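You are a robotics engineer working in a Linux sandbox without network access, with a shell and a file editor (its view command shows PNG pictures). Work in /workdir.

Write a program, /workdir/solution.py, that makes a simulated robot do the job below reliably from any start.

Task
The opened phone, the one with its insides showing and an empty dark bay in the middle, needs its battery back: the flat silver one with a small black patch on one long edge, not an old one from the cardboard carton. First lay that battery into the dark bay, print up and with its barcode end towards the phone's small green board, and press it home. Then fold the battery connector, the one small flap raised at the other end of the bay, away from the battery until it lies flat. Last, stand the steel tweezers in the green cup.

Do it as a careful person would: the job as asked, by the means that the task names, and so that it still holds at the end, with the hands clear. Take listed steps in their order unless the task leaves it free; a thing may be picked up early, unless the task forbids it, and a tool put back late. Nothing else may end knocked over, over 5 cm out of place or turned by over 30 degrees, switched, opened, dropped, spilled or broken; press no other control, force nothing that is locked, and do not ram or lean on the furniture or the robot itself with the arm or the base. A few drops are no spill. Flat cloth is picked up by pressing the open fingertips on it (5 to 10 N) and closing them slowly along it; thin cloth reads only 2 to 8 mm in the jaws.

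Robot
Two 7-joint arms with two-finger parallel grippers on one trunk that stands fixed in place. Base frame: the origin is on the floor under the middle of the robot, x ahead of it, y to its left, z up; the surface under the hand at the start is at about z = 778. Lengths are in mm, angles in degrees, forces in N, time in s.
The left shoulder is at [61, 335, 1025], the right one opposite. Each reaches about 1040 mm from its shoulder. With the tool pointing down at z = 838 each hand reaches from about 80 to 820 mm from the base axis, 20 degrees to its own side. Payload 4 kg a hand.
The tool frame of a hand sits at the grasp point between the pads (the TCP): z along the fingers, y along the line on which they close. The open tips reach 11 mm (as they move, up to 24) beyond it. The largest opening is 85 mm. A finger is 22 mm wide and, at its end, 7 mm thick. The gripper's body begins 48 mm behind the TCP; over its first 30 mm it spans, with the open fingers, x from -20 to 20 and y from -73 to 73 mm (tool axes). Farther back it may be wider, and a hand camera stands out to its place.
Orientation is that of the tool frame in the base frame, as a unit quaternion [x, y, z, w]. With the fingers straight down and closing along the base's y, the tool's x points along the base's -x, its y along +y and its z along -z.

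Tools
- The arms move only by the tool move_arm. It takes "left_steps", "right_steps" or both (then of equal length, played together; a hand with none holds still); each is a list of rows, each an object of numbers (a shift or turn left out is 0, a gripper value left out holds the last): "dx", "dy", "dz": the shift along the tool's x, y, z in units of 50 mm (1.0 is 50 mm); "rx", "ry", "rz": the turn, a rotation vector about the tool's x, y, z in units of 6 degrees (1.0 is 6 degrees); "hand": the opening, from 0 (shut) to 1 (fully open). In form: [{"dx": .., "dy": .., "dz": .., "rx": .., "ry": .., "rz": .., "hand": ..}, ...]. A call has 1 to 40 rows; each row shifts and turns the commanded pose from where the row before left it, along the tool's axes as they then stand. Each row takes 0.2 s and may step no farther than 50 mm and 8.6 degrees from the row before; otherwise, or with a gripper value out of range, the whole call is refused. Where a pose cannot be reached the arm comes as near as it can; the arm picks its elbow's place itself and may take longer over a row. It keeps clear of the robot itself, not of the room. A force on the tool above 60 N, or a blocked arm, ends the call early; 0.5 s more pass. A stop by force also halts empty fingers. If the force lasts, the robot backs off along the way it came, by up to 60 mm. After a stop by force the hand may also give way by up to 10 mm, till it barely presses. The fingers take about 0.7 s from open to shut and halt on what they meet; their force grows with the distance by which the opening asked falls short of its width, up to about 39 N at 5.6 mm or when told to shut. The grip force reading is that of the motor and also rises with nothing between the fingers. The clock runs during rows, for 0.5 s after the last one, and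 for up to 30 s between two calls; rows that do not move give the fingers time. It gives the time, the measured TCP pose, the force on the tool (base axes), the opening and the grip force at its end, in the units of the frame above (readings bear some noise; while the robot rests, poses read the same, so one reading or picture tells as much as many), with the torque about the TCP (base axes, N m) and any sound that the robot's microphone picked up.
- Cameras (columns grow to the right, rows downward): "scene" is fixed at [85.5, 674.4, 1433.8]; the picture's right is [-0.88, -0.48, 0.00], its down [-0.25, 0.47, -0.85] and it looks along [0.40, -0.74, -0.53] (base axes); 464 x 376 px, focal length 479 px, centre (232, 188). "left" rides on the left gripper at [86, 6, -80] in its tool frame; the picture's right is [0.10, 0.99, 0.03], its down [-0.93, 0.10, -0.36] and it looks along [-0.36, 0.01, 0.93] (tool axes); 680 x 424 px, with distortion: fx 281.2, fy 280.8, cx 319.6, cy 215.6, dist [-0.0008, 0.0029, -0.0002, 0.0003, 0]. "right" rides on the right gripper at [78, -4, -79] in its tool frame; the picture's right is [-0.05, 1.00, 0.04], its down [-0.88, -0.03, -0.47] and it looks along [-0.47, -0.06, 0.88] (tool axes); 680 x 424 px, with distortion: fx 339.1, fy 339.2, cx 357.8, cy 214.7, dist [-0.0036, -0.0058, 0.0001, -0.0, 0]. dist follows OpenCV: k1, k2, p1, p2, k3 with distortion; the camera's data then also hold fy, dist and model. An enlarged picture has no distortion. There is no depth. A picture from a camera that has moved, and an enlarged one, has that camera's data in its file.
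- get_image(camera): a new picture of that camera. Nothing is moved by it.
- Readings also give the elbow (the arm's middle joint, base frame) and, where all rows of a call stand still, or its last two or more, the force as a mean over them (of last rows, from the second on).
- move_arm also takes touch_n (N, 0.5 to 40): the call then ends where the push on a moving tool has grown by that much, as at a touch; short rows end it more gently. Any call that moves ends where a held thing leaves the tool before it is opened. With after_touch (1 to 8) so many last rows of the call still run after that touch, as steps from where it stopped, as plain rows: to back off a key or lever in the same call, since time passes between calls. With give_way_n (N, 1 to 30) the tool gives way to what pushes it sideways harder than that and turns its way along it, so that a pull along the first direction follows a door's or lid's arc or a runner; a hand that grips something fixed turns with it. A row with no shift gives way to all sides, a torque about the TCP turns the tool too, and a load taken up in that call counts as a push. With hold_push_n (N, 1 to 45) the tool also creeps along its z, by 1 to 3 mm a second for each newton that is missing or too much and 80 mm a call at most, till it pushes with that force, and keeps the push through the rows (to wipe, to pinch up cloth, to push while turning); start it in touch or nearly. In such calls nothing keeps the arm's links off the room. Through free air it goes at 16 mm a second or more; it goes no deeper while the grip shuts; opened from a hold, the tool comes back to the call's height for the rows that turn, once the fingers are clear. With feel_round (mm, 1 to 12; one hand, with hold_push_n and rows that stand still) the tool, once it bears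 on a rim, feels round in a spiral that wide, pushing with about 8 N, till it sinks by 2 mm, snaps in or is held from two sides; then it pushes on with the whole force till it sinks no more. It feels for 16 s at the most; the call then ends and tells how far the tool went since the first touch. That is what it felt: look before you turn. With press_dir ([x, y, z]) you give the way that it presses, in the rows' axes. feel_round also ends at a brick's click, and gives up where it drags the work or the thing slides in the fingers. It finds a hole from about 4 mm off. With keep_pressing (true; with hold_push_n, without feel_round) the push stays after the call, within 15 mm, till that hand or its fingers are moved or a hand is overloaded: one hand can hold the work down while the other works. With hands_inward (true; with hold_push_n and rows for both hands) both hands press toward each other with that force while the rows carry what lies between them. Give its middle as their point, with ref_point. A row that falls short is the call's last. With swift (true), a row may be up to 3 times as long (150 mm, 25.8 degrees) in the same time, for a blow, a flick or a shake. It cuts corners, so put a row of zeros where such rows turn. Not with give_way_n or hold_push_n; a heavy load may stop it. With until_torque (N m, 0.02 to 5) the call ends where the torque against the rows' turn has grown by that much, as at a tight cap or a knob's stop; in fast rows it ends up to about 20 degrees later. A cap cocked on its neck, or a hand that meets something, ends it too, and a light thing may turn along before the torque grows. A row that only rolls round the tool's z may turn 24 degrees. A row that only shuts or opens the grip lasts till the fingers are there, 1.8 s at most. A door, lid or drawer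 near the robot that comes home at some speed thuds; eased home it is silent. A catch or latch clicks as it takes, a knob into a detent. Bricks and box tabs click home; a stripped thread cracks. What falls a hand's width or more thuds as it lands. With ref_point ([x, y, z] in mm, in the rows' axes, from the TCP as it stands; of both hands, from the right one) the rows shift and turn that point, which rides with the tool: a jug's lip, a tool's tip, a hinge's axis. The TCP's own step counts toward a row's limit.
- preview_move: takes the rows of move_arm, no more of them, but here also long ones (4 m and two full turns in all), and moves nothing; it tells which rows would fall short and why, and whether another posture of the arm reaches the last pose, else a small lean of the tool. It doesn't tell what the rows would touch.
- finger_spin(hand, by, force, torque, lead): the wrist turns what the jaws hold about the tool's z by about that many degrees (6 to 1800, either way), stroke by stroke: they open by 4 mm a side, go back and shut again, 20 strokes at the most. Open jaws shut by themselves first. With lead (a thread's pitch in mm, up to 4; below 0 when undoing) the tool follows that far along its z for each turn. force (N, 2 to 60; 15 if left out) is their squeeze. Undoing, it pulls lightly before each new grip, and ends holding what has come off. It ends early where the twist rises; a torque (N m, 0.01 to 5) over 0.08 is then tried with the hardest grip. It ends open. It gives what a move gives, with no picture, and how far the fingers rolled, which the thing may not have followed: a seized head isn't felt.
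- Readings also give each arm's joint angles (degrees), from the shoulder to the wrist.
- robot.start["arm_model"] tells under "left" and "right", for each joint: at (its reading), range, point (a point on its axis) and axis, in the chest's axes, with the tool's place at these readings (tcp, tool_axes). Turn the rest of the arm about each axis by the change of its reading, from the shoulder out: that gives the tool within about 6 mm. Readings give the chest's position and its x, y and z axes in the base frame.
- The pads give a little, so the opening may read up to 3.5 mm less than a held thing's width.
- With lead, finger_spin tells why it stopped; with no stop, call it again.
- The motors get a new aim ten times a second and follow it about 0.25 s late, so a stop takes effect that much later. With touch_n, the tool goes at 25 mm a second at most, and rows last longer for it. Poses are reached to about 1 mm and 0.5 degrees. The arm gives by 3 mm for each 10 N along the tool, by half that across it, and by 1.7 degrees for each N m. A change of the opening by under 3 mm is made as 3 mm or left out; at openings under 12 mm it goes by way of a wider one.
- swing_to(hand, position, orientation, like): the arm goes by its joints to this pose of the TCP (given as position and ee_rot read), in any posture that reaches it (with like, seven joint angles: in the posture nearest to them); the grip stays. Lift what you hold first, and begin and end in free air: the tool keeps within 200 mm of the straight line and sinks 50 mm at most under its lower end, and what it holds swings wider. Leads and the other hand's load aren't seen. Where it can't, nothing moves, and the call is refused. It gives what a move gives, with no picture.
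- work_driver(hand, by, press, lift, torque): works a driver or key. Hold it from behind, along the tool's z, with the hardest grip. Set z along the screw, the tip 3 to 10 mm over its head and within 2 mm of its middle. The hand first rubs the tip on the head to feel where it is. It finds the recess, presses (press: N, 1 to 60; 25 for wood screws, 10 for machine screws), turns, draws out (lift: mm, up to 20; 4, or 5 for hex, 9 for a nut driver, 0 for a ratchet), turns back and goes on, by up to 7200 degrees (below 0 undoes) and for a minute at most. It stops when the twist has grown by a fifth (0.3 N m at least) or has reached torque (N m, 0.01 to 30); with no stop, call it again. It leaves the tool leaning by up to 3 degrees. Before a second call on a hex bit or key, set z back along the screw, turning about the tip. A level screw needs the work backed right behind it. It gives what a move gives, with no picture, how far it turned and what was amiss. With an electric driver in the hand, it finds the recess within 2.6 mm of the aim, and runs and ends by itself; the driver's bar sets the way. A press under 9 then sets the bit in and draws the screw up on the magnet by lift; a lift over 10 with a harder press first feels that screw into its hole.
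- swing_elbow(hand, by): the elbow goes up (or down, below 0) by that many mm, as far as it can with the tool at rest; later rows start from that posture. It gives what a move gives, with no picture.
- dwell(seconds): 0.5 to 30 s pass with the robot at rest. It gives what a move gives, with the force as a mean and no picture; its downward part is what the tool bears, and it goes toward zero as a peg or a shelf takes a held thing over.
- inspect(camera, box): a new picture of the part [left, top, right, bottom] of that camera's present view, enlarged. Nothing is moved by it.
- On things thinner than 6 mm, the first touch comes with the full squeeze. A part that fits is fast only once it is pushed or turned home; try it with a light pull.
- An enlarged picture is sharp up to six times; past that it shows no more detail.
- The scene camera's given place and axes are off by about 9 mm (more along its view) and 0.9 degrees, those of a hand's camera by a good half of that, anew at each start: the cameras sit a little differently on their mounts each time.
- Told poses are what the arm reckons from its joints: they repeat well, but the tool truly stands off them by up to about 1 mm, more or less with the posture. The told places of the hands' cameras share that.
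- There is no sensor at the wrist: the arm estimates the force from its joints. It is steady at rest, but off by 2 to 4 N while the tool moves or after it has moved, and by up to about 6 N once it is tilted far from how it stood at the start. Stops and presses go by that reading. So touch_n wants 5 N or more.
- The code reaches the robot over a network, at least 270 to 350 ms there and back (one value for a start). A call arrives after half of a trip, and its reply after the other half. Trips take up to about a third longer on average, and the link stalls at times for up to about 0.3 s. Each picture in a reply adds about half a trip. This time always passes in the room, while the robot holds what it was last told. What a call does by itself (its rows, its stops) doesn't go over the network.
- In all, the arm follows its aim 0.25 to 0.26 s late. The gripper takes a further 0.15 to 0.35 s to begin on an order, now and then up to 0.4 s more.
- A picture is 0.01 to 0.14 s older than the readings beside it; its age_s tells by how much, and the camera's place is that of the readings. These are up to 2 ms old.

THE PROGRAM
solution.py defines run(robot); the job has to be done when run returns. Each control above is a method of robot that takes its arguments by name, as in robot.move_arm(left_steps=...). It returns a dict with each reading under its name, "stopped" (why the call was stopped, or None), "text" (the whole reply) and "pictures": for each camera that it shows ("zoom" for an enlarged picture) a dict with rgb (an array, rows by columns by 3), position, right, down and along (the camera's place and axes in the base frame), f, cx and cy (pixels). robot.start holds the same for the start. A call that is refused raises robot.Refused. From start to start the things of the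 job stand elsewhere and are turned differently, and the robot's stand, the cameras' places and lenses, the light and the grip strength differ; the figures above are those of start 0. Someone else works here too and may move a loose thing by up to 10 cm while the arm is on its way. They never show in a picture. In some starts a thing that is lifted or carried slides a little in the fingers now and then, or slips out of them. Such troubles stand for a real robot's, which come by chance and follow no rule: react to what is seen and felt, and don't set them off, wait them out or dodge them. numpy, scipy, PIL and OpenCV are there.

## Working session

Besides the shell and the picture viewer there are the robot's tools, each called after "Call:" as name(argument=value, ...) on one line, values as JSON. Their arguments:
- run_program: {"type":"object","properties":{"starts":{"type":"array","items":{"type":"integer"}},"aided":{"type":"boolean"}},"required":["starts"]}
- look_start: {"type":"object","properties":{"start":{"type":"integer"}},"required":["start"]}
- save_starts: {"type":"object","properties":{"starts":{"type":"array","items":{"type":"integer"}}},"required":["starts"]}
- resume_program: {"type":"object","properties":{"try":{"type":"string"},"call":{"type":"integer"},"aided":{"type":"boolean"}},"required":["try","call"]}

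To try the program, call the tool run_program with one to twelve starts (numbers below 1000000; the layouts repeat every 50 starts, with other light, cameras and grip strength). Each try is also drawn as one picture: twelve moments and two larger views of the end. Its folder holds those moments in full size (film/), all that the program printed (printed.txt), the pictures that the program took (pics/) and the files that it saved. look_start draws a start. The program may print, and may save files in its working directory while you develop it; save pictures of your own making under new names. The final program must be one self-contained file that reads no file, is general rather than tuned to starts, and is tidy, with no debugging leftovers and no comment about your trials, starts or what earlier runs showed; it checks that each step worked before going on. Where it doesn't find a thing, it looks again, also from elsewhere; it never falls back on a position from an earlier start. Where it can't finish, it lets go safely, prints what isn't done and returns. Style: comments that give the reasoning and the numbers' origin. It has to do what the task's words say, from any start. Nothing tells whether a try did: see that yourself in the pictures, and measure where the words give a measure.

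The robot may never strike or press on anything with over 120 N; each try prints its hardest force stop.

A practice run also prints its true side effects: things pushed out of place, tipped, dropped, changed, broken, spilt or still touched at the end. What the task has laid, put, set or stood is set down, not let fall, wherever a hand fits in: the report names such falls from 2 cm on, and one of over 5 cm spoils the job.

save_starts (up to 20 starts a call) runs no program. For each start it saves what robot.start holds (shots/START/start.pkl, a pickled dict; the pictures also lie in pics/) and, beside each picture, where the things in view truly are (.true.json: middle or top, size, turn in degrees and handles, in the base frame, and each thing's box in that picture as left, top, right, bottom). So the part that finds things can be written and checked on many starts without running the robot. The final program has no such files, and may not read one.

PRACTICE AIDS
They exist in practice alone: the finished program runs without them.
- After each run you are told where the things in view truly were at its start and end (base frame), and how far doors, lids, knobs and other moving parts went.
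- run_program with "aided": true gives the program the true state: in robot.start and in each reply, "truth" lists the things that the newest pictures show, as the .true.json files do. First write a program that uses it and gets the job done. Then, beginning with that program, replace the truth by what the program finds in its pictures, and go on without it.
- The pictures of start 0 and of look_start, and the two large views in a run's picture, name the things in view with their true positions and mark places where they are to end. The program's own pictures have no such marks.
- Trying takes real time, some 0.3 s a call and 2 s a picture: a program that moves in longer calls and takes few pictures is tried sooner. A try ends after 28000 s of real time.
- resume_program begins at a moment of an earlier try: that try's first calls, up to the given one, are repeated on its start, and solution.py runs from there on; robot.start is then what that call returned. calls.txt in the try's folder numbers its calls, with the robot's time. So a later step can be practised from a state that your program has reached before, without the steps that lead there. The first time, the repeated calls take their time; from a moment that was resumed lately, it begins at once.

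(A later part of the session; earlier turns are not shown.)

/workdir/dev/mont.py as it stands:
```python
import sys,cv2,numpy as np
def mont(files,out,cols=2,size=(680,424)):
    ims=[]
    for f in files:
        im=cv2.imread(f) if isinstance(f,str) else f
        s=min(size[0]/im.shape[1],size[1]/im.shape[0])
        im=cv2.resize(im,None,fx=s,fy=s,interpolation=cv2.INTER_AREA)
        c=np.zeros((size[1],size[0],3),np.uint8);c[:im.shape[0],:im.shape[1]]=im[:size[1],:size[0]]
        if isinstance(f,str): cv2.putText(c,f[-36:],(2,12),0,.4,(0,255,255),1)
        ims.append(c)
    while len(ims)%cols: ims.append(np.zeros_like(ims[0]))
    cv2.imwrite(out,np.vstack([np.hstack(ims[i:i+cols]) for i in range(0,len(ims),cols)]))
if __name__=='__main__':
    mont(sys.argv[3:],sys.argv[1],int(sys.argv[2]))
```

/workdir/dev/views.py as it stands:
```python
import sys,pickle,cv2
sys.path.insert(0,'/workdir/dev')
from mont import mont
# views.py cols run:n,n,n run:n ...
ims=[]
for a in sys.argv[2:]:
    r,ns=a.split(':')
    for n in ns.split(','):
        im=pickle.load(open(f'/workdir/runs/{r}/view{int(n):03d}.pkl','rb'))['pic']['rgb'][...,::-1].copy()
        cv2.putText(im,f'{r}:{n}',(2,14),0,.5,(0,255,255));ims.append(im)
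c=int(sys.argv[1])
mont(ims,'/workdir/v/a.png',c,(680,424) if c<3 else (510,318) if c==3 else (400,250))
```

Call:
run_program(starts=[18,19,50,51,53,54,55,59])

```text
start 18: the program ran to its end; ended at 266 s after 148 calls; force stops 0; side effects: none; picture: runs/022_start18/film.png
truly, at the start (base frame, mm): opened phone middle [468.0, 22.0, 794.0], turned -95.0 degrees; battery connector middle [491.0, 39.0, 802.0], turned to 98.7 degrees (shut 0.0, open 100.0); steel tweezers middle [488.0, -152.0, 795.0], turned 15.0 degrees; green cup middle [873.0, -177.0, 823.0], turned 87.0 degrees; soldering iron middle [380.0, -317.0, 861.0], turned -176.0 degrees; taped camera module middle [461.0, 225.0, 907.0], turned -3.0 degrees; blue sticker middle [413.0, 230.0, 877.0], turned -3.0 degrees; grey precision screwdriver middle [457.0, -190.0, 799.0], turned -174.0 degrees; cleaning toothbrush middle [472.0, -235.0, 800.0], turned -4.0 degrees; pink precision screwdriver middle [481.0, -211.0, 798.0], turned 177.0 degrees; flat black brush middle [491.0, -273.0, 801.0], turned 18.0 degrees; soldering iron stand middle [414.0, -313.0, 828.0], turned -95.0 degrees; grey screwdriver swivel cap middle [510.0, -184.0, 800.0], turned to 0.0 degrees (shut 0.0, open 360.0); scrap circuit board middle [448.0, -279.0, 791.0], turned -93.0 degrees; steel tweezers leg middle [489.0, -159.0, 795.0], turned to -0.0 degrees (shut 0.0, open 5.0); shield cover middle [392.0, -284.0, 788.0], turned -93.0 degrees
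truly, at the end (base frame, mm): opened phone middle [468.0, 22.0, 794.0], turned -95.0 degrees; steel tweezers middle [889.0, -177.0, 848.0], turned -165.0 degrees; green cup middle [874.0, -177.0, 823.0], turned 87.0 degrees; phone middle frame middle [604.0, -52.0, 805.0], turned -94.0 degrees; clear phone case middle [636.0, -97.0, 798.0], turned -94.0 degrees; sim tray middle [563.0, -28.0, 793.0], turned -78.0 degrees; phone back cover middle [566.0, -17.0, 792.0], turned -94.0 degrees; carded battery middle [549.0, 362.0, 952.0], turned -62.0 degrees; silicone repair mat middle [545.0, -50.0, 790.0], turned -93.0 degrees; ribbon cable middle [619.0, -150.0, 793.0], turned -96.0 degrees; thin tape roll middle [662.0, -175.0, 802.0], turned -110.0 degrees; dead circuit board middle [656.0, 27.0, 793.0], turned -93.0 degrees; board cover middle [564.0, 29.0, 793.0], turned -94.0 degrees; rubber band middle [530.0, -175.0, 792.0], turned -93.0 degrees; grey screwdriver swivel cap middle [510.0, -184.0, 800.0], turned to 0.0 degrees (shut 0.0, open 360.0); masking tape roll middle [764.0, -59.0, 808.0], turned -92.0 degrees
truly, parts that move: battery connector turns from 0 (shut) to 100 (open) degrees: 98.7 at the start, -0 to 98.7 on the way, -0 at the end; grey screwdriver swivel cap turns from 0 (shut) to 360 (open) degrees: 0 at the start, 0 to 0 on the way, 0 at the end; steel tweezers leg turns from 0 (shut) to 5 (open) degrees: -0 at the start, -0 to 5.1 on the way, -0 at the end; phone power key slides from 0 (shut) to 1 (open) mm: -0 at the start, -0 to -0 on the way, -0 at the end; display connector turns from 0 (shut) to 100 (open) degrees: -0 at the start, -0 to -0 on the way, -0 at the end; phone volume key slides from 0 (shut) to 1 (open) mm: -0 at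 the start, -0 to -0 on the way, -0 at the end; pink screwdriver swivel cap turns from 0 (shut) to 360 (open) degrees: 0.2 at the start, 0.2 to 0.2 on the way, 0.2 at the end
setback: a move was cut short: stopped in row 5 (right hand): the held thing left the tool; the commanded pose is now the measured one
setback: a move was cut short: stopped in row 4 (right hand): the held thing left the tool; the commanded pose is now the measured one

start 19: the program ran to its end; ended at 240 s after 123 calls; force stops 0; side effects: none; picture: runs/022_start19/film.png
truly, at the start (base frame, mm): opened phone middle [440.0, 117.0, 783.0], turned -93.0 degrees; battery connector middle [463.0, 136.0, 791.0], turned to 90.4 degrees (shut 0.0, open 100.0); steel tweezers middle [471.0, -55.0, 784.0], turned 13.0 degrees; green cup middle [842.0, 30.0, 812.0], turned -36.0 degrees; taped camera module middle [425.0, 319.0, 897.0], turned -1.0 degrees; blue sticker middle [377.0, 323.0, 866.0], turned -1.0 degrees; soldering iron middle [365.0, -225.0, 851.0], turned -174.0 degrees; lens sticker strip middle [473.0, 322.0, 860.0], turned -1.0 degrees; green display box middle [528.0, 387.0, 890.0], turned -90.0 degrees; grey precision screwdriver middle [437.0, -95.0, 788.0], turned -171.0 degrees; pink precision screwdriver middle [462.0, -115.0, 787.0], turned 179.0 degrees; cleaning toothbrush middle [454.0, -139.0, 789.0], turned -2.0 degrees; grey screwdriver swivel cap middle [490.0, -87.0, 789.0], turned to 0.0 degrees (shut 0.0, open 360.0); flat black brush middle [474.0, -177.0, 790.0], turned 20.0 degrees; steel tweezers leg middle [471.0, -61.0, 784.0], turned to -0.0 degrees (shut 0.0, open 5.0); carded battery middle [520.0, 456.0, 942.0], turned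 -113.0 degrees
truly, at the end (base frame, mm): opened phone middle [440.0, 117.0, 783.0], turned -92.0 degrees; battery connector middle [463.0, 142.0, 785.0], turned to -0.0 degrees (shut 0.0, open 100.0); steel tweezers middle [856.0, 33.0, 838.0], turned -155.0 degrees; green cup middle [841.0, 30.0, 812.0], turned -36.0 degrees; carded battery middle [520.0, 456.0, 942.0], turned -113.0 degrees; thin tape roll middle [629.0, -90.0, 797.0], turned -91.0 degrees; ribbon cable middle [597.0, -49.0, 783.0], turned -94.0 degrees; black charger middle [589.0, -139.0, 790.0], turned 9.0 degrees; charging flex cable middle [598.0, -114.0, 784.0], turned -91.0 degrees; glue tube middle [584.0, -211.0, 818.0], turned 16.0 degrees; phone middle frame middle [578.0, 49.0, 794.0], turned -92.0 degrees; clear phone case middle [613.0, 4.0, 787.0], turned -92.0 degrees; pink screwdriver swivel cap middle [520.0, -115.0, 787.0], turned to 0.1 degrees (shut 0.0, open 360.0); grey screwdriver swivel cap middle [490.0, -87.0, 789.0], turned to 0.0 degrees (shut 0.0, open 360.0); rubber band middle [510.0, -77.0, 781.0], turned -91.0 degrees; taped camera module middle [425.0, 319.0, 897.0], turned -1.0 degrees
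truly, parts that move: battery connector turns from 0 (shut) to 100 (open) degrees: 90.4 at the start, -0 to 90.4 on the way, -0 at the end; grey screwdriver swivel cap turns from 0 (shut) to 360 (open) degrees: 0 at the start, 0 to 0 on the way, 0 at the end; steel tweezers leg turns from 0 (shut) to 5 (open) degrees: -0 at the start, -0 to 5.1 on the way, -0 at the end; pink screwdriver swivel cap turns from 0 (shut) to 360 (open) degrees: 0.1 at the start, 0.1 to 0.1 on the way, 0.1 at the end; display connector turns from 0 (shut) to 100 (open) degrees: -0 at the start, -0 to -0 on the way, -0 at the end; phone power key slides from 0 (shut) to 1 (open) mm: -0 at the start, -0 to -0 on the way, -0 at the end; phone volume key slides from 0 (shut) to 1 (open) mm: -0 at the start, -0 to -0 on the way, -0 at the end
setback: a move was cut short: stopped in row 6 (right hand): the held thing left the tool; the commanded pose is now the measured one

start 50: the program ran to its end; ended at 238 s after 136 calls; force stops 0; side effects: none; picture: runs/022_start50/film.png
truly, at the start (base frame, mm): opened phone middle [419.0, 135.0, 784.0], turned -87.0 degrees; battery connector middle [440.0, 156.0, 792.0], turned to 96.0 degrees (shut 0.0, open 100.0); steel tweezers middle [470.0, -31.0, 786.0], turned 19.0 degrees; green cup middle [833.0, -24.0, 813.0], turned -143.0 degrees; taped camera module middle [383.0, 335.0, 898.0], turned 5.0 degrees; green display box middle [479.0, 413.0, 891.0], turned -84.0 degrees; carded battery middle [454.0, 483.0, 943.0], turned -65.0 degrees; lens sticker strip middle [431.0, 342.0, 862.0], turned 5.0 degrees; blue sticker middle [335.0, 333.0, 868.0], turned 5.0 degrees; green display box middle [479.0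, 413.0, 851.0], turned -84.0 degrees; soldering iron middle [380.0, -213.0, 852.0], turned -168.0 degrees; grey precision screwdriver middle [439.0, -77.0, 790.0], turned -165.0 degrees; pink precision screwdriver middle [466.0, -93.0, 788.0], turned -175.0 degrees; cleaning toothbrush middle [460.0, -119.0, 790.0], turned 4.0 degrees; grey screwdriver swivel cap middle [491.0, -63.0, 790.0], turned to 0.0 degrees (shut 0.0, open 360.0); green display box middle [479.0, 414.0, 810.0], turned -85.0 degrees
truly, at the end (base frame, mm): opened phone middle [420.0, 135.0, 784.0], turned -86.0 degrees; battery connector middle [440.0, 163.0, 786.0], turned to -0.0 degrees (shut 0.0, open 100.0); steel tweezers middle [849.0, -22.0, 839.0], turned -161.0 degrees; green cup middle [833.0, -24.0, 813.0], turned -143.0 degrees; carded battery middle [454.0, 483.0, 943.0], turned -65.0 degrees; glue tube middle [597.0, -176.0, 820.0], turned 22.0 degrees; thin tape roll middle [629.0, -51.0, 798.0], turned -85.0 degrees; black charger middle [594.0, -104.0, 791.0], turned 15.0 degrees; charging flex cable middle [601.0, -78.0, 785.0], turned -85.0 degrees; ribbon cable middle [593.0, -13.0, 784.0], turned -88.0 degrees; pink screwdriver swivel cap middle [523.0, -88.0, 789.0], turned to 0.1 degrees (shut 0.0, open 360.0); green display box middle [479.0, 413.0, 891.0], turned -84.0 degrees; lilac cable box middle [614.0, -182.0, 794.0], turned -85.0 degrees; taped camera module middle [383.0, 335.0, 898.0], turned 5.0 degrees; grey screwdriver swivel cap middle [491.0, -63.0, 790.0], turned to 0.0 degrees (shut 0.0, open 360.0); rubber band middle [509.0, -51.0, 782.0], turned -85.0 degrees
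truly, parts that move: battery connector turns from 0 (shut) to 100 (open) degrees: 96 at the start, -0 to 96 on the way, -0 at the end; grey screwdriver swivel cap turns from 0 (shut) to 360 (open) degrees: 0 at the start, 0 to 0 on the way, 0 at the end; pink screwdriver swivel cap turns from 0 (shut) to 360 (open) degrees: 0.1 at the start, 0.1 to 0.1 on the way, 0.1 at the end; steel tweezers leg turns from 0 (shut) to 5 (open) degrees: -0 at the start, -0 to 5.1 on the way, -0 at the end; phone power key slides from 0 (shut) to 1 (open) mm: -0 at the start, -0 to -0 on the way, -0 at the end; display connector turns from 0 (shut) to 100 (open) degrees: -0 at the start, -0 to -0 on the way, -0 at the end; phone volume key slides from 0 (shut) to 1 (open) mm: -0 at the start, -0 to -0 on the way, -0 at the end
setback: a move was cut short: stopped in row 6 (right hand): the held thing left the tool; the commanded pose is now the measured one

start 51: the program ran to its end; ended at 183 s after 97 calls; force stops 0; side effects: none; picture: runs/022_start51/film.png
truly, at the start (base frame, mm): opened phone middle [482.0, 111.0, 782.0], turned -94.0 degrees; steel tweezers middle [512.0, -61.0, 783.0], turned 13.0 degrees; green cup middle [935.0, -36.0, 811.0], turned -77.0 degrees; taped camera module middle [473.0, 314.0, 896.0], turned -2.0 degrees; blue sticker middle [425.0, 319.0, 865.0], turned -2.0 degrees; lens sticker strip middle [521.0, 316.0, 859.0], turned -2.0 degrees; carded battery middle [553.0, 443.0, 941.0], turned -87.0 degrees; green display box middle [578.0, 379.0, 888.0], turned -91.0 degrees; pry card middle [466.0, 217.0, 779.0], turned -12.0 degrees; phone volume key middle [448.0, 159.0, 783.0], slid to -0.0 (shut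 0.0, open 1.0); soldering iron middle [399.0, -228.0, 850.0], turned -175.0 degrees; phone power key middle [446.0, 132.0, 783.0], slid to -0.0 (shut 0.0, open 1.0); main board middle [486.0, 160.0, 783.0], turned -92.0 degrees; display connector middle [476.0, 138.0, 784.0], turned to -0.0 degrees (shut 0.0, open 100.0); green display box middle [578.0, 380.0, 848.0], turned -92.0 degrees; screen protector pack middle [585.0, 271.0, 789.0], turned -91.0 degrees
truly, at the end (base frame, mm): opened phone middle [483.0, 111.0, 782.0], turned -94.0 degrees; steel tweezers middle [951.0, -35.0, 837.0], turned -165.0 degrees; green cup middle [935.0, -35.0, 811.0], turned -77.0 degrees; thin tape roll middle [667.0, -100.0, 796.0], turned -92.0 degrees; ribbon cable middle [636.0, -58.0, 782.0], turned -95.0 degrees; pink screwdriver swivel cap middle [557.0, -123.0, 786.0], turned to 0.1 degrees (shut 0.0, open 360.0); grey screwdriver swivel cap middle [528.0, -94.0, 788.0], turned to 0.0 degrees (shut 0.0, open 360.0); phone middle frame middle [619.0, 40.0, 793.0], turned -93.0 degrees; carded battery middle [553.0, 443.0, 941.0], turned -87.0 degrees; black charger middle [625.0, -148.0, 789.0], turned 8.0 degrees; charging flex cable middle [635.0, -123.0, 783.0], turned -92.0 degrees; rubber band middle [548.0, -84.0, 780.0], turned -92.0 degrees; glue tube middle [618.0, -221.0, 817.0], turned 14.0 degrees; clear phone case middle [653.0, -5.0, 786.0], turned -93.0 degrees; metal spudger middle [522.0, -113.0, 780.0], turned -173.0 degrees; pink precision screwdriver middle [499.0, -121.0, 786.0], turned 178.0 degrees
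truly, parts that move: phone volume key slides from 0 (shut) to 1 (open) mm: -0 at the start, -0 to -0 on the way, -0 at the end; phone power key slides from 0 (shut) to 1 (open) mm: -0 at the start, -0 to -0 on the way, -0 at the end; display connector turns from 0 (shut) to 100 (open) degrees: -0 at the start, -0 to -0 on the way, -0 at the end; steel tweezers leg turns from 0 (shut) to 5 (open) degrees: -0 at the start, -0 to 5.1 on the way, 5.1 at the end; grey screwdriver swivel cap turns from 0 (shut) to 360 (open) degrees: 0 at the start, 0 to 0 on the way, 0 at the end; battery connector turns from 0 (shut) to 100 (open) degrees: 99.7 at the start, -0 to 99.7 on the way, -0 at the end; pink screwdriver swivel cap turns from 0 (shut) to 360 (open) degrees: 0.1 at the start, 0.1 to 0.1 on the way, 0.1 at the end

start 53: the program ran to its end; ended at 224 s after 117 calls; force stops 0; side effects: none; picture: runs/022_start53/film.png
truly, at the start (base frame, mm): opened phone middle [421.0, 138.0, 788.0], turned -88.0 degrees; battery connector middle [443.0, 159.0, 796.0], turned to 91.0 degrees (shut 0.0, open 100.0); steel tweezers middle [466.0, -28.0, 790.0], turned 25.0 degrees; green cup middle [918.0, -107.0, 817.0], turned 163.0 degrees; soldering iron middle [372.0, -208.0, 856.0], turned -170.0 degrees; taped camera module middle [392.0, 339.0, 902.0], turned 4.0 degrees; grey precision screwdriver middle [434.0, -74.0, 793.0], turned -167.0 degrees; pink precision screwdriver middle [461.0, -91.0, 792.0], turned -177.0 degrees; cleaning toothbrush middle [454.0, -116.0, 794.0], turned 2.0 degrees; flat black brush middle [477.0, -153.0, 796.0], turned 25.0 degrees; grey screwdriver swivel cap middle [487.0, -62.0, 794.0], turned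 to 0.0 degrees (shut 0.0, open 360.0); pink screwdriver swivel cap middle [518.0, -88.0, 793.0], turned to 0.1 degrees (shut 0.0, open 360.0); metal spudger middle [483.0, -81.0, 786.0], turned -167.0 degrees; scrap circuit board middle [435.0, -163.0, 786.0], turned -87.0 degrees; steel tweezers leg middle [468.0, -34.0, 790.0], turned to -0.0 degrees (shut 0.0, open 5.0); blue sticker middle [344.0, 339.0, 871.0], turned 4.0 degrees
truly, at the end (base frame, mm): opened phone middle [422.0, 138.0, 788.0], turned -88.0 degrees; steel tweezers middle [934.0, -105.0, 843.0], turned -165.0 degrees; green cup middle [919.0, -107.0, 817.0], turned 163.0 degrees; carded battery middle [484.0, 475.0, 947.0], turned -120.0 degrees; thin tape roll middle [626.0, -54.0, 802.0], turned -87.0 degrees; glue tube middle [590.0, -179.0, 825.0], turned 20.0 degrees; black charger middle [588.0, -106.0, 795.0], turned 14.0 degrees; charging flex cable middle [596.0, -81.0, 789.0], turned -86.0 degrees; ribbon cable middle [590.0, -15.0, 788.0], turned -89.0 degrees; pink screwdriver swivel cap middle [518.0, -88.0, 793.0], turned to 0.1 degrees (shut 0.0, open 360.0); taped camera module middle [392.0, 339.0, 902.0], turned 4.0 degrees; lilac cable box middle [607.0, -184.0, 798.0], turned -86.0 degrees; green display box middle [491.0, 414.0, 893.0], turned -86.0 degrees; grey screwdriver swivel cap middle [487.0, -62.0, 794.0], turned to 0.0 degrees (shut 0.0, open 360.0); rubber band middle [505.0, -50.0, 786.0], turned -86.0 degrees; clear phone case middle [602.0, 39.0, 792.0], turned -87.0 degrees
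truly, parts that move: battery connector turns from 0 (shut) to 100 (open) degrees: 91 at the start, -0 to 91 on the way, -0 at the end; grey screwdriver swivel cap turns from 0 (shut) to 360 (open) degrees: 0 at the start, 0 to 0 on the way, 0 at the end; pink screwdriver swivel cap turns from 0 (shut) to 360 (open) degrees: 0.1 at the start, 0.1 to 0.1 on the way, 0.1 at the end; steel tweezers leg turns from 0 (shut) to 5 (open) degrees: -0 at the start, -0 to 5.1 on the way, -0 at the end; display connector turns from 0 (shut) to 100 (open) degrees: -0 at the start, -0 to -0 on the way, -0 at the end; phone power key slides from 0 (shut) to 1 (open) mm: -0 at the start, -0 to -0 on the way, -0 at the end; phone volume key slides from 0 (shut) to 1 (open) mm: -0 at the start, -0 to -0 on the way, -0 at the end

start 54: the program ran to its end; ended at 202 s after 96 calls; force stops 0; side effects: none; picture: runs/022_start54/film.png
truly, at the start (base frame, mm): opened phone middle [420.0, 60.0, 779.0], turned -93.0 degrees; battery connector middle [444.0, 79.0, 787.0], turned to 88.1 degrees (shut 0.0, open 100.0); steel tweezers middle [443.0, -110.0, 781.0], turned 8.0 degrees; green cup middle [862.0, -46.0, 808.0], turned 19.0 degrees; taped camera module middle [409.0, 263.0, 893.0], turned -1.0 degrees; lens sticker strip middle [457.0, 265.0, 857.0], turned -1.0 degrees; blue sticker middle [361.0, 267.0, 862.0], turned -1.0 degrees; green display box middle [513.0, 329.0, 887.0], turned -91.0 degrees; carded battery middle [508.0, 403.0, 938.0], turned -141.0 degrees; soldering iron middle [341.0, -281.0, 847.0], turned -175.0 degrees; green display box middle [513.0, 329.0, 846.0], turned -91.0 degrees; pry card middle [403.0, 165.0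, 777.0], turned -11.0 degrees; main board middle [423.0, 109.0, 780.0], turned -91.0 degrees; phone volume key middle [385.0, 107.0, 780.0], slid to -0.0 (shut 0.0, open 1.0); display connector middle [414.0, 86.0, 781.0], turned to -0.0 degrees (shut 0.0, open 100.0); screen protector pack middle [521.0, 221.0, 787.0], turned -90.0 degrees
truly, at the end (base frame, mm): opened phone middle [421.0, 60.0, 779.0], turned -93.0 degrees; battery connector middle [444.0, 85.0, 781.0], turned to -0.0 degrees (shut 0.0, open 100.0); steel tweezers middle [878.0, -43.0, 834.0], turned -158.0 degrees; green cup middle [862.0, -46.0, 808.0], turned 20.0 degrees; carded battery middle [508.0, 403.0, 938.0], turned -141.0 degrees; phone middle frame middle [558.0, -10.0, 790.0], turned -93.0 degrees; thin tape roll middle [607.0, -150.0, 793.0], turned -92.0 degrees; clear phone case middle [592.0, -55.0, 783.0], turned -92.0 degrees; ribbon cable middle [575.0, -108.0, 779.0], turned -94.0 degrees; masking tape roll middle [717.0, -10.0, 793.0], turned -91.0 degrees; charging flex cable middle [576.0, -173.0, 780.0], turned -91.0 degrees; sim tray middle [517.0, 12.0, 779.0], turned -76.0 degrees; black charger middle [566.0, -198.0, 786.0], turned 9.0 degrees; phone back cover middle [519.0, 24.0, 778.0], turned -93.0 degrees; silicone repair mat middle [500.0, -10.0, 776.0], turned -91.0 degrees; rubber band middle [488.0, -135.0, 777.0], turned -91.0 degrees
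truly, parts that move: battery connector turns from 0 (shut) to 100 (open) degrees: 88.1 at the start, -0 to 88.1 on the way, -0 at the end; phone volume key slides from 0 (shut) to 1 (open) mm: -0 at the start, -0 to -0 on the way, -0 at the end; display connector turns from 0 (shut) to 100 (open) degrees: -0 at the start, -0 to -0 on the way, -0 at the end; phone power key slides from 0 (shut) to 1 (open) mm: -0 at the start, -0 to -0 on the way, -0 at the end; steel tweezers leg turns from 0 (shut) to 5 (open) degrees: -0 at the start, -0 to 5.1 on the way, -0 at the end; grey screwdriver swivel cap turns from 0 (shut) to 360 (open) degrees: 0 at the start, 0 to 0 on the way, 0 at the end; pink screwdriver swivel cap turns from 0 (shut) to 360 (open) degrees: 0.1 at the start, 0.1 to 0.1 on the way, 0.1 at the end

start 55: the program ran to its end; ended at 232 s after 128 calls; force stops 0; side effects: none; picture: runs/022_start55/film.png
truly, at the start (base frame, mm): opened phone middle [454.0, 145.0, 777.0], turned -90.0 degrees; battery connector middle [476.0, 164.0, 785.0], turned to 93.5 degrees (shut 0.0, open 100.0); steel tweezers middle [495.0, -27.0, 778.0], turned 16.0 degrees; green cup middle [981.0, -18.0, 806.0], turned 68.0 degrees; soldering iron middle [391.0, -199.0, 845.0], turned -172.0 degrees; taped camera module middle [432.0, 347.0, 891.0], turned 2.0 degrees; blue sticker middle [384.0, 349.0, 860.0], turned 2.0 degrees; lens sticker strip middle [480.0, 351.0, 854.0], turned 2.0 degrees; old battery middle [482.0, -240.0, 800.0], turned 2.0 degrees; old battery middle [485.0, -245.0, 800.0], turned 2.0 degrees; soldering iron stand middle [426.0, -194.0, 811.0], turned -90.0 degrees; old battery middle [487.0, -250.0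, 800.0], turned 2.0 degrees; old battery middle [483.0, -256.0, 800.0], turned 2.0 degrees; flat black brush middle [499.0, -148.0, 784.0], turned 23.0 degrees; old battery middle [485.0, -261.0, 800.0], turned 2.0 degrees; old battery middle [487.0, -266.0, 800.0], turned 2.0 degrees
truly, at the end (base frame, mm): opened phone middle [454.0, 145.0, 777.0], turned -90.0 degrees; steel tweezers middle [996.0, -16.0, 832.0], turned -161.0 degrees; green cup middle [981.0, -18.0, 806.0], turned 68.0 degrees; glue tube middle [610.0, -178.0, 813.0], turned 18.0 degrees; thin tape roll middle [651.0, -55.0, 790.0], turned -89.0 degrees; black charger middle [612.0, -105.0, 784.0], turned 11.0 degrees; carded battery middle [525.0, 488.0, 936.0], turned -119.0 degrees; charging flex cable middle [620.0, -80.0, 777.0], turned -88.0 degrees; pink screwdriver swivel cap middle [542.0, -85.0, 781.0], turned to 0.1 degrees (shut 0.0, open 360.0); ribbon cable middle [617.0, -15.0, 777.0], turned -91.0 degrees; grey screwdriver swivel cap middle [512.0, -58.0, 783.0], turned to 0.0 degrees (shut 0.0, open 360.0); rubber band middle [531.0, -46.0, 775.0], turned -88.0 degrees; lilac cable box middle [627.0, -184.0, 786.0], turned -88.0 degrees; metal spudger middle [507.0, -77.0, 775.0], turned -170.0 degrees; pink precision screwdriver middle [484.0, -86.0, 781.0], turned -179.0 degrees; phone middle frame middle [595.0, 82.0, 788.0], turned -90.0 degrees
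truly, parts that move: battery connector turns from 0 (shut) to 100 (open) degrees: 93.5 at the start, -0 to 93.5 on the way, -0 at the end; steel tweezers leg turns from 0 (shut) to 5 (open) degrees: -0 at the start, -0 to 5.1 on the way, -0 at the end; grey screwdriver swivel cap turns from 0 (shut) to 360 (open) degrees: 0 at the start, 0 to 0 on the way, 0 at the end; phone power key slides from 0 (shut) to 1 (open) mm: -0 at the start, -0 to -0 on the way, -0 at the end; display connector turns from 0 (shut) to 100 (open) degrees: -0 at the start, -0 to -0 on the way, -0 at the end; phone volume key slides from 0 (shut) to 1 (open) mm: -0 at the start, -0 to -0 on the way, -0 at the end; sim tray catch slides from 0 (shut) to 1 (open) mm: -0 at the start, -0 to -0 on the way, -0 at the end; pink screwdriver swivel cap turns from 0 (shut) to 360 (open) degrees: 0.1 at the start, 0.1 to 0.1 on the way, 0.1 at the end

start 59: the program ran to its end; ended at 192 s after 98 calls; force stops 0; side effects: none; picture: runs/022_start59/film.png
truly, at the start (base frame, mm): opened phone middle [479.0, 91.0, 780.0], turned -95.0 degrees; battery connector middle [503.0, 109.0, 788.0], turned to 88.6 degrees (shut 0.0, open 100.0); steel tweezers middle [505.0, -76.0, 782.0], turned 13.0 degrees; green cup middle [902.0, -317.0, 809.0], turned 169.0 degrees; soldering iron middle [387.0, -246.0, 848.0], turned -177.0 degrees; taped camera module middle [474.0, 294.0, 894.0], turned -3.0 degrees; blue sticker middle [427.0, 300.0, 864.0], turned -3.0 degrees; lens sticker strip middle [523.0, 294.0, 858.0], turned -3.0 degrees; soldering iron stand middle [422.0, -244.0, 815.0], turned -95.0 degrees; old battery middle [474.0, -295.0, 803.0], turned -3.0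 degrees; old battery middle [476.0, -300.0, 803.0], turned -3.0 degrees; carded battery middle [561.0, 413.0, 939.0], turned -75.0 degrees; old battery middle [478.0, -306.0, 803.0], turned -3.0 degrees; old battery middle [473.0, -310.0, 803.0], turned -3.0 degrees; flat black brush middle [499.0, -204.0, 788.0], turned 18.0 degrees; scrap circuit board middle [456.0, -210.0, 778.0], turned -94.0 degrees
truly, at the end (base frame, mm): opened phone middle [479.0, 91.0, 780.0], turned -95.0 degrees; steel tweezers middle [916.0, -318.0, 835.0], turned -177.0 degrees; green cup middle [901.0, -317.0, 809.0], turned 170.0 degrees; phone middle frame middle [614.0, 16.0, 791.0], turned -95.0 degrees; thin tape roll middle [658.0, -125.0, 794.0], turned -94.0 degrees; ribbon cable middle [628.0, -82.0, 780.0], turned -96.0 degrees; clear phone case middle [646.0, -30.0, 784.0], turned -94.0 degrees; grey screwdriver swivel cap middle [519.0, -115.0, 786.0], turned to 0.0 degrees (shut 0.0, open 360.0); pink screwdriver swivel cap middle [547.0, -145.0, 785.0], turned to 0.1 degrees (shut 0.0, open 360.0); rubber band middle [539.0, -106.0, 778.0], turned -93.0 degrees; charging flex cable middle [626.0, -148.0, 781.0], turned -93.0 degrees; black charger middle [615.0, -172.0, 787.0], turned 7.0 degrees; carded battery middle [561.0, 413.0, 939.0], turned -75.0 degrees; metal spudger middle [513.0, -134.0, 778.0], turned -175.0 degrees; glue tube middle [606.0, -245.0, 817.0], turned 13.0 degrees; sim tray middle [574.0, 40.0, 780.0], turned -78.0 degrees
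truly, parts that move: battery connector turns from 0 (shut) to 100 (open) degrees: 88.6 at the start, -0 to 88.6 on the way, -0 at the end; phone power key slides from 0 (shut) to 1 (open) mm: -0 at the start, -0 to -0 on the way, -0 at the end; display connector turns from 0 (shut) to 100 (open) degrees: -0 at the start, -0 to -0 on the way, -0 at the end; phone volume key slides from 0 (shut) to 1 (open) mm: -0 at the start, -0 to -0 on the way, -0 at the end; steel tweezers leg turns from 0 (shut) to 5 (open) degrees: -0 at the start, -0 to 5.1 on the way, -0 at the end; grey screwdriver swivel cap turns from 0 (shut) to 360 (open) degrees: 0 at the start, 0 to 0 on the way, 0 at the end; pink screwdriver swivel cap turns from 0 (shut) to 360 (open) degrees: 0.1 at the start, 0.1 to 0.1 on the way, 0.1 at the end
```

```bash
cd /workdir; for s in 18 19 50; do echo == $s; dev/lg 022_start$s 170 | grep -B9 -A8 "held thing left the tool; the commanded pose is now the measured one" | grep -v "^SETBACK\|match_sketch" | cut -c1-150| head -42; done
```

```text
== 18
#29 r t52 [446.8, -103.4, 821.1] F [0.8, 1.6, -0.8] g 68.50 0.00
fit_battery view30 <446.99 -103.54 794.42 y-98.29 t0.03> -> <446.80 -103.77 794.32 y-98.26 t0.07>
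#31 r t54 [447.1, -103.9, 813.3] F [-0.1, 1.9, 1.3] g 68.50 0.10
#32 r t57 [447.3, -104.4, 807.1] F [-0.8, 1.5, 2.0] g 68.50 0.30 stopped in row 9 (right hand): TOUCH's lin
#33 r t58 [447.3, -104.3, 807.1] F [-1.1, 1.4, 1.7] g 68.50 0.30
#34 r t60 [447.7, -103.6, 808.9] F [-1.6, 1.6, 2.5] g 62.00 9.40
#35 r t62 [447.1, -103.6, 825.0] F [0.7, 1.4, -0.9] g 62.00 18.70
= pick_battery <-0.34 0.00 14.58 y-179.85 t0.22>
== place_battery <-0.34 0.00 14.58 y-179.85 t0.22>
#36 r t64 [459.8, -52.8, 825.8] F [1.2, 1.5, 0.6] g 58.80 0.00 stopped in row 5 (right hand): the held thing left the tool; the commanded pose is now 
== let_go
#37 r t65 [459.8, -52.9, 825.8] F [1.1, 1.5, 0.6] g 66.80 0.10
#38 r t67 [459.6, -53.2, 870.2] F [-0.2, 3.0, -1.3] g 66.80 0.10
== lay_battery 1
#39 r t71 [420.3, -52.4, 1040.2] F [-0.4, 0.9, -0.3] g 66.80 0.10
#40 r t73 [420.3, -52.3, 1040.0] F [-0.5, 0.8, -0.2] g 85.30 0.10
fit_battery view42 <453.95 -80.20 795.37 y-100.00 t0.00> -> <452.51 -81.90 798.72 y-96.89 t5.02>
--
#45 r t81 [451.9, -84.1, 824.7] F [0.2, 2.7, 0.0] g 68.50 0.00
fit_battery view46 <452.47 -81.90 798.01 y-96.87 t5.21> -> <452.47 -81.75 797.93 y-96.67 t5.17>
#47 r t83 [452.1, -83.2, 817.2] F [0.9, 1.2, -0.3] g 68.50 0.20
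#48 r t86 [452.5, -82.4, 808.1] F [0.4, 2.2, 2.6] g 68.50 0.00 stopped in row 10 (right hand): TOUCH's li
#49 r t87 [452.5, -82.6, 810.9] F [0.9, 2.0, 1.1] g 68.50 0.10
#50 r t89 [452.4, -82.6, 810.9] F [1.0, 2.0, 1.1] g 62.00 17.90
#51 r t91 [452.7, -82.6, 825.6] F [1.2, 1.5, -3.5] g 62.00 18.10
= pick_battery <-0.30 0.00 12.99 y-180.00 t0.13>
== place_battery <-0.30 0.00 12.99 y-180.00 t0.13>
#52 r t92 [461.5, -43.8, 826.3] F [0.3, 1.7, -0.5] g 58.80 0.00 stopped in row 4 (right hand): the held thing left the tool; the commanded pose is now
== let_go
#53 r t94 [461.4, -44.0, 826.4] F [0.3, 1.7, -0.6] g 66.80 0.00
#54 r t96 [461.3, -43.9, 869.7] F [-0.2, 1.8, -0.6] g 66.80 0.00
== lay_battery 2
#55 r t100 [422.3, -43.9, 1039.6] F [1.6, 3.1, -0.8] g 66.80 0.10
#56 r t102 [422.2, -43.8, 1039.6] F [1.5, 3.0, -1.0] g 85.30 0.10
fit_battery view58 <460.60 -59.78 795.37 y-95.00 t0.00> -> <458.58 -59.72 800.97 y-95.43 t8.06>
== 19
#30 r t57 [428.5, -9.7, 811.2] F [-1.0, -0.5, 0.5] g 68.00 0.10
fit_battery view31 <428.72 -9.15 783.80 y86.06 t0.08> -> <428.90 -9.27 783.51 y86.09 t0.07>
#32 r t59 [428.8, -9.8, 803.5] F [-1.1, 0.3, 1.0] g 68.00 0.20
#33 r t61 [428.7, -9.3, 796.7] F [-0.5, 1.0, 1.9] g 68.50 0.10 stopped in row 9 (right hand): TOUCH's lin
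#34 r t63 [428.7, -9.3, 796.8] F [-0.4, 0.8, 1.5] g 68.50 0.00
#35 r t65 [429.1, -9.3, 798.4] F [-2.9, 0.3, 6.0] g 62.00 11.60
#36 r t66 [428.9, -9.6, 815.4] F [-0.9, 0.9, -0.8] g 62.00 18.20
= pick_battery <0.00 0.00 14.89 y179.94 t0.17>
== place_battery <0.00 0.00 14.89 y179.94 t0.17>
#37 r t68 [436.6, 75.0, 815.6] F [-1.0, 0.1, 1.6] g 55.50 0.00 stopped in row 6 (right hand): the held thing left the tool; the commanded pose is now 
== let_go
#38 r t70 [436.7, 75.1, 815.5] F [-0.9, 0.2, 1.8] g 63.20 0.10
#39 r t71 [436.4, 75.2, 859.8] F [-0.6, -0.6, 0.0] g 63.20 0.10
== lay_battery 1
#40 r t80 [399.9, 74.6, 1022.6] F [-0.7, -0.1, -0.2] g 63.20 0.00
#41 r t82 [396.7, 75.7, 1029.2] F [-0.4, 0.6, 0.8] g 63.20 0.20
#42 r t84 [396.6, 75.8, 1029.1] F [-0.4, 0.7, 0.7] g 85.20 0.00
== 50
#29 r t51 [418.9, 8.1, 812.5] F [0.9, -0.8, -2.7] g 67.90 0.00
fit_battery view30 <418.71 7.92 785.10 y-87.06 t0.04> -> <418.62 7.88 785.28 y-87.06 t0.03>
#31 r t53 [418.6, 7.8, 805.1] F [0.9, -0.7, -1.8] g 67.90 0.00
#32 r t56 [419.2, 8.2, 797.9] F [0.4, -0.1, -0.8] g 68.40 0.10 stopped in row 9 (right hand): TOUCH's lin
#33 r t57 [419.2, 8.2, 798.0] F [0.5, 0.1, -1.0] g 68.40 0.00
#34 r t59 [418.9, 7.6, 799.8] F [-1.2, 1.0, 1.4] g 61.90 19.90
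#35 r t61 [418.6, 7.7, 816.1] F [1.0, 0.7, -2.5] g 61.90 20.00
= pick_battery <0.33 0.00 14.52 y-179.94 t0.16>
== place_battery <0.33 0.00 14.52 y-179.94 t0.16>
#36 r t63 [422.3, 69.1, 817.3] F [-0.7, -0.5, -2.0] g 59.30 0.00 stopped in row 6 (right hand): the held thing left the tool; the commanded pose is no
== let_go
#37 r t64 [422.2, 69.1, 817.4] F [-0.8, -0.5, -1.9] g 67.90 0.00
#38 r t66 [422.0, 69.4, 860.8] F [0.9, 0.6, -2.9] g 67.90 0.00
== lay_battery 1
#39 r t70 [382.1, 69.0, 1030.6] F [0.4, -0.5, -2.4] g 67.90 0.10
#40 r t72 [382.2, 69.0, 1031.3] F [0.4, -0.3, -2.2] g 85.20 0.10
fit_battery view42 <423.41 62.17 786.30 y-85.00 t0.00> -> <422.45 62.12 792.38 y-85.73 t0.19>
```

```bash
cd /workdir; ls runs/022_start51/view*.pkl | tail -12 | tr '\n' ' '; dev/lg 022_start51 170 | sed -n '/== put_in_cup/,$p'; n=$(ls runs/022_start51/view*.pkl | tail -1 | grep -o '[0-9]*.pkl' | cut -c1-3); m=$(ls runs/022_start54/view*.pkl | tail -1 | grep -o '[0-9]*.pkl' | cut -c1-3); a=$(dev/lg 022_start51 | grep flap_is_flat | grep -o 'view[0-9]*' | cut -c5-); b=$(dev/lg 022_start18 | grep flap_is_flat | grep -o 'view[0-9]*' | cut -c5-); python3 dev/views.py 2 022_start51:$n 022_start54:$m 022_start51:$a 022_start18:$b
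```

```text
runs/022_start51/view045.pkl runs/022_start51/view049.pkl runs/022_start51/view057.pkl runs/022_start51/view065.pkl runs/022_start51/view068.pkl runs/022_start51/view071.pkl runs/022_start51/view072.pkl runs/022_start51/view075.pkl runs/022_start51/view077.pkl runs/022_start51/view086.pkl runs/022_start51/view095.pkl runs/022_start51/view097.pkl == put_in_cup [935.84 -34.88 776.17] [-94.27 0. 23.28]
#90 r t166 [931.6, -36.0, 877.0] F [2.4, -0.7, -3.3] g 3.10 36.10 stopped in row 21 (right hand): TOUCH's li
#91 r t167 [931.6, -35.8, 877.0] F [2.2, -0.7, -4.0] g 44.70 0.00
#92 r t169 [872.8, -56.3, 913.2] F [3.9, -0.8, -5.5] g 44.70 0.00
#93 r t179 [599.7, -69.0, 1049.3] F [1.3, 0.7, -1.9] g 44.70 0.10
#94 r t181 [599.8, -69.0, 1049.1] F [1.1, 0.4, -2.3] g 84.80 0.10
find_cup view95 -> [938.48 -34.01 776.17]
#96 r t183 [599.7, -69.2, 1049.8] F [0.3, 0.2, -3.2] g 84.80 0.00
find_cup view97 -> [938.84 -33.11 776.17]
cup_is_empty view97 -> False
```

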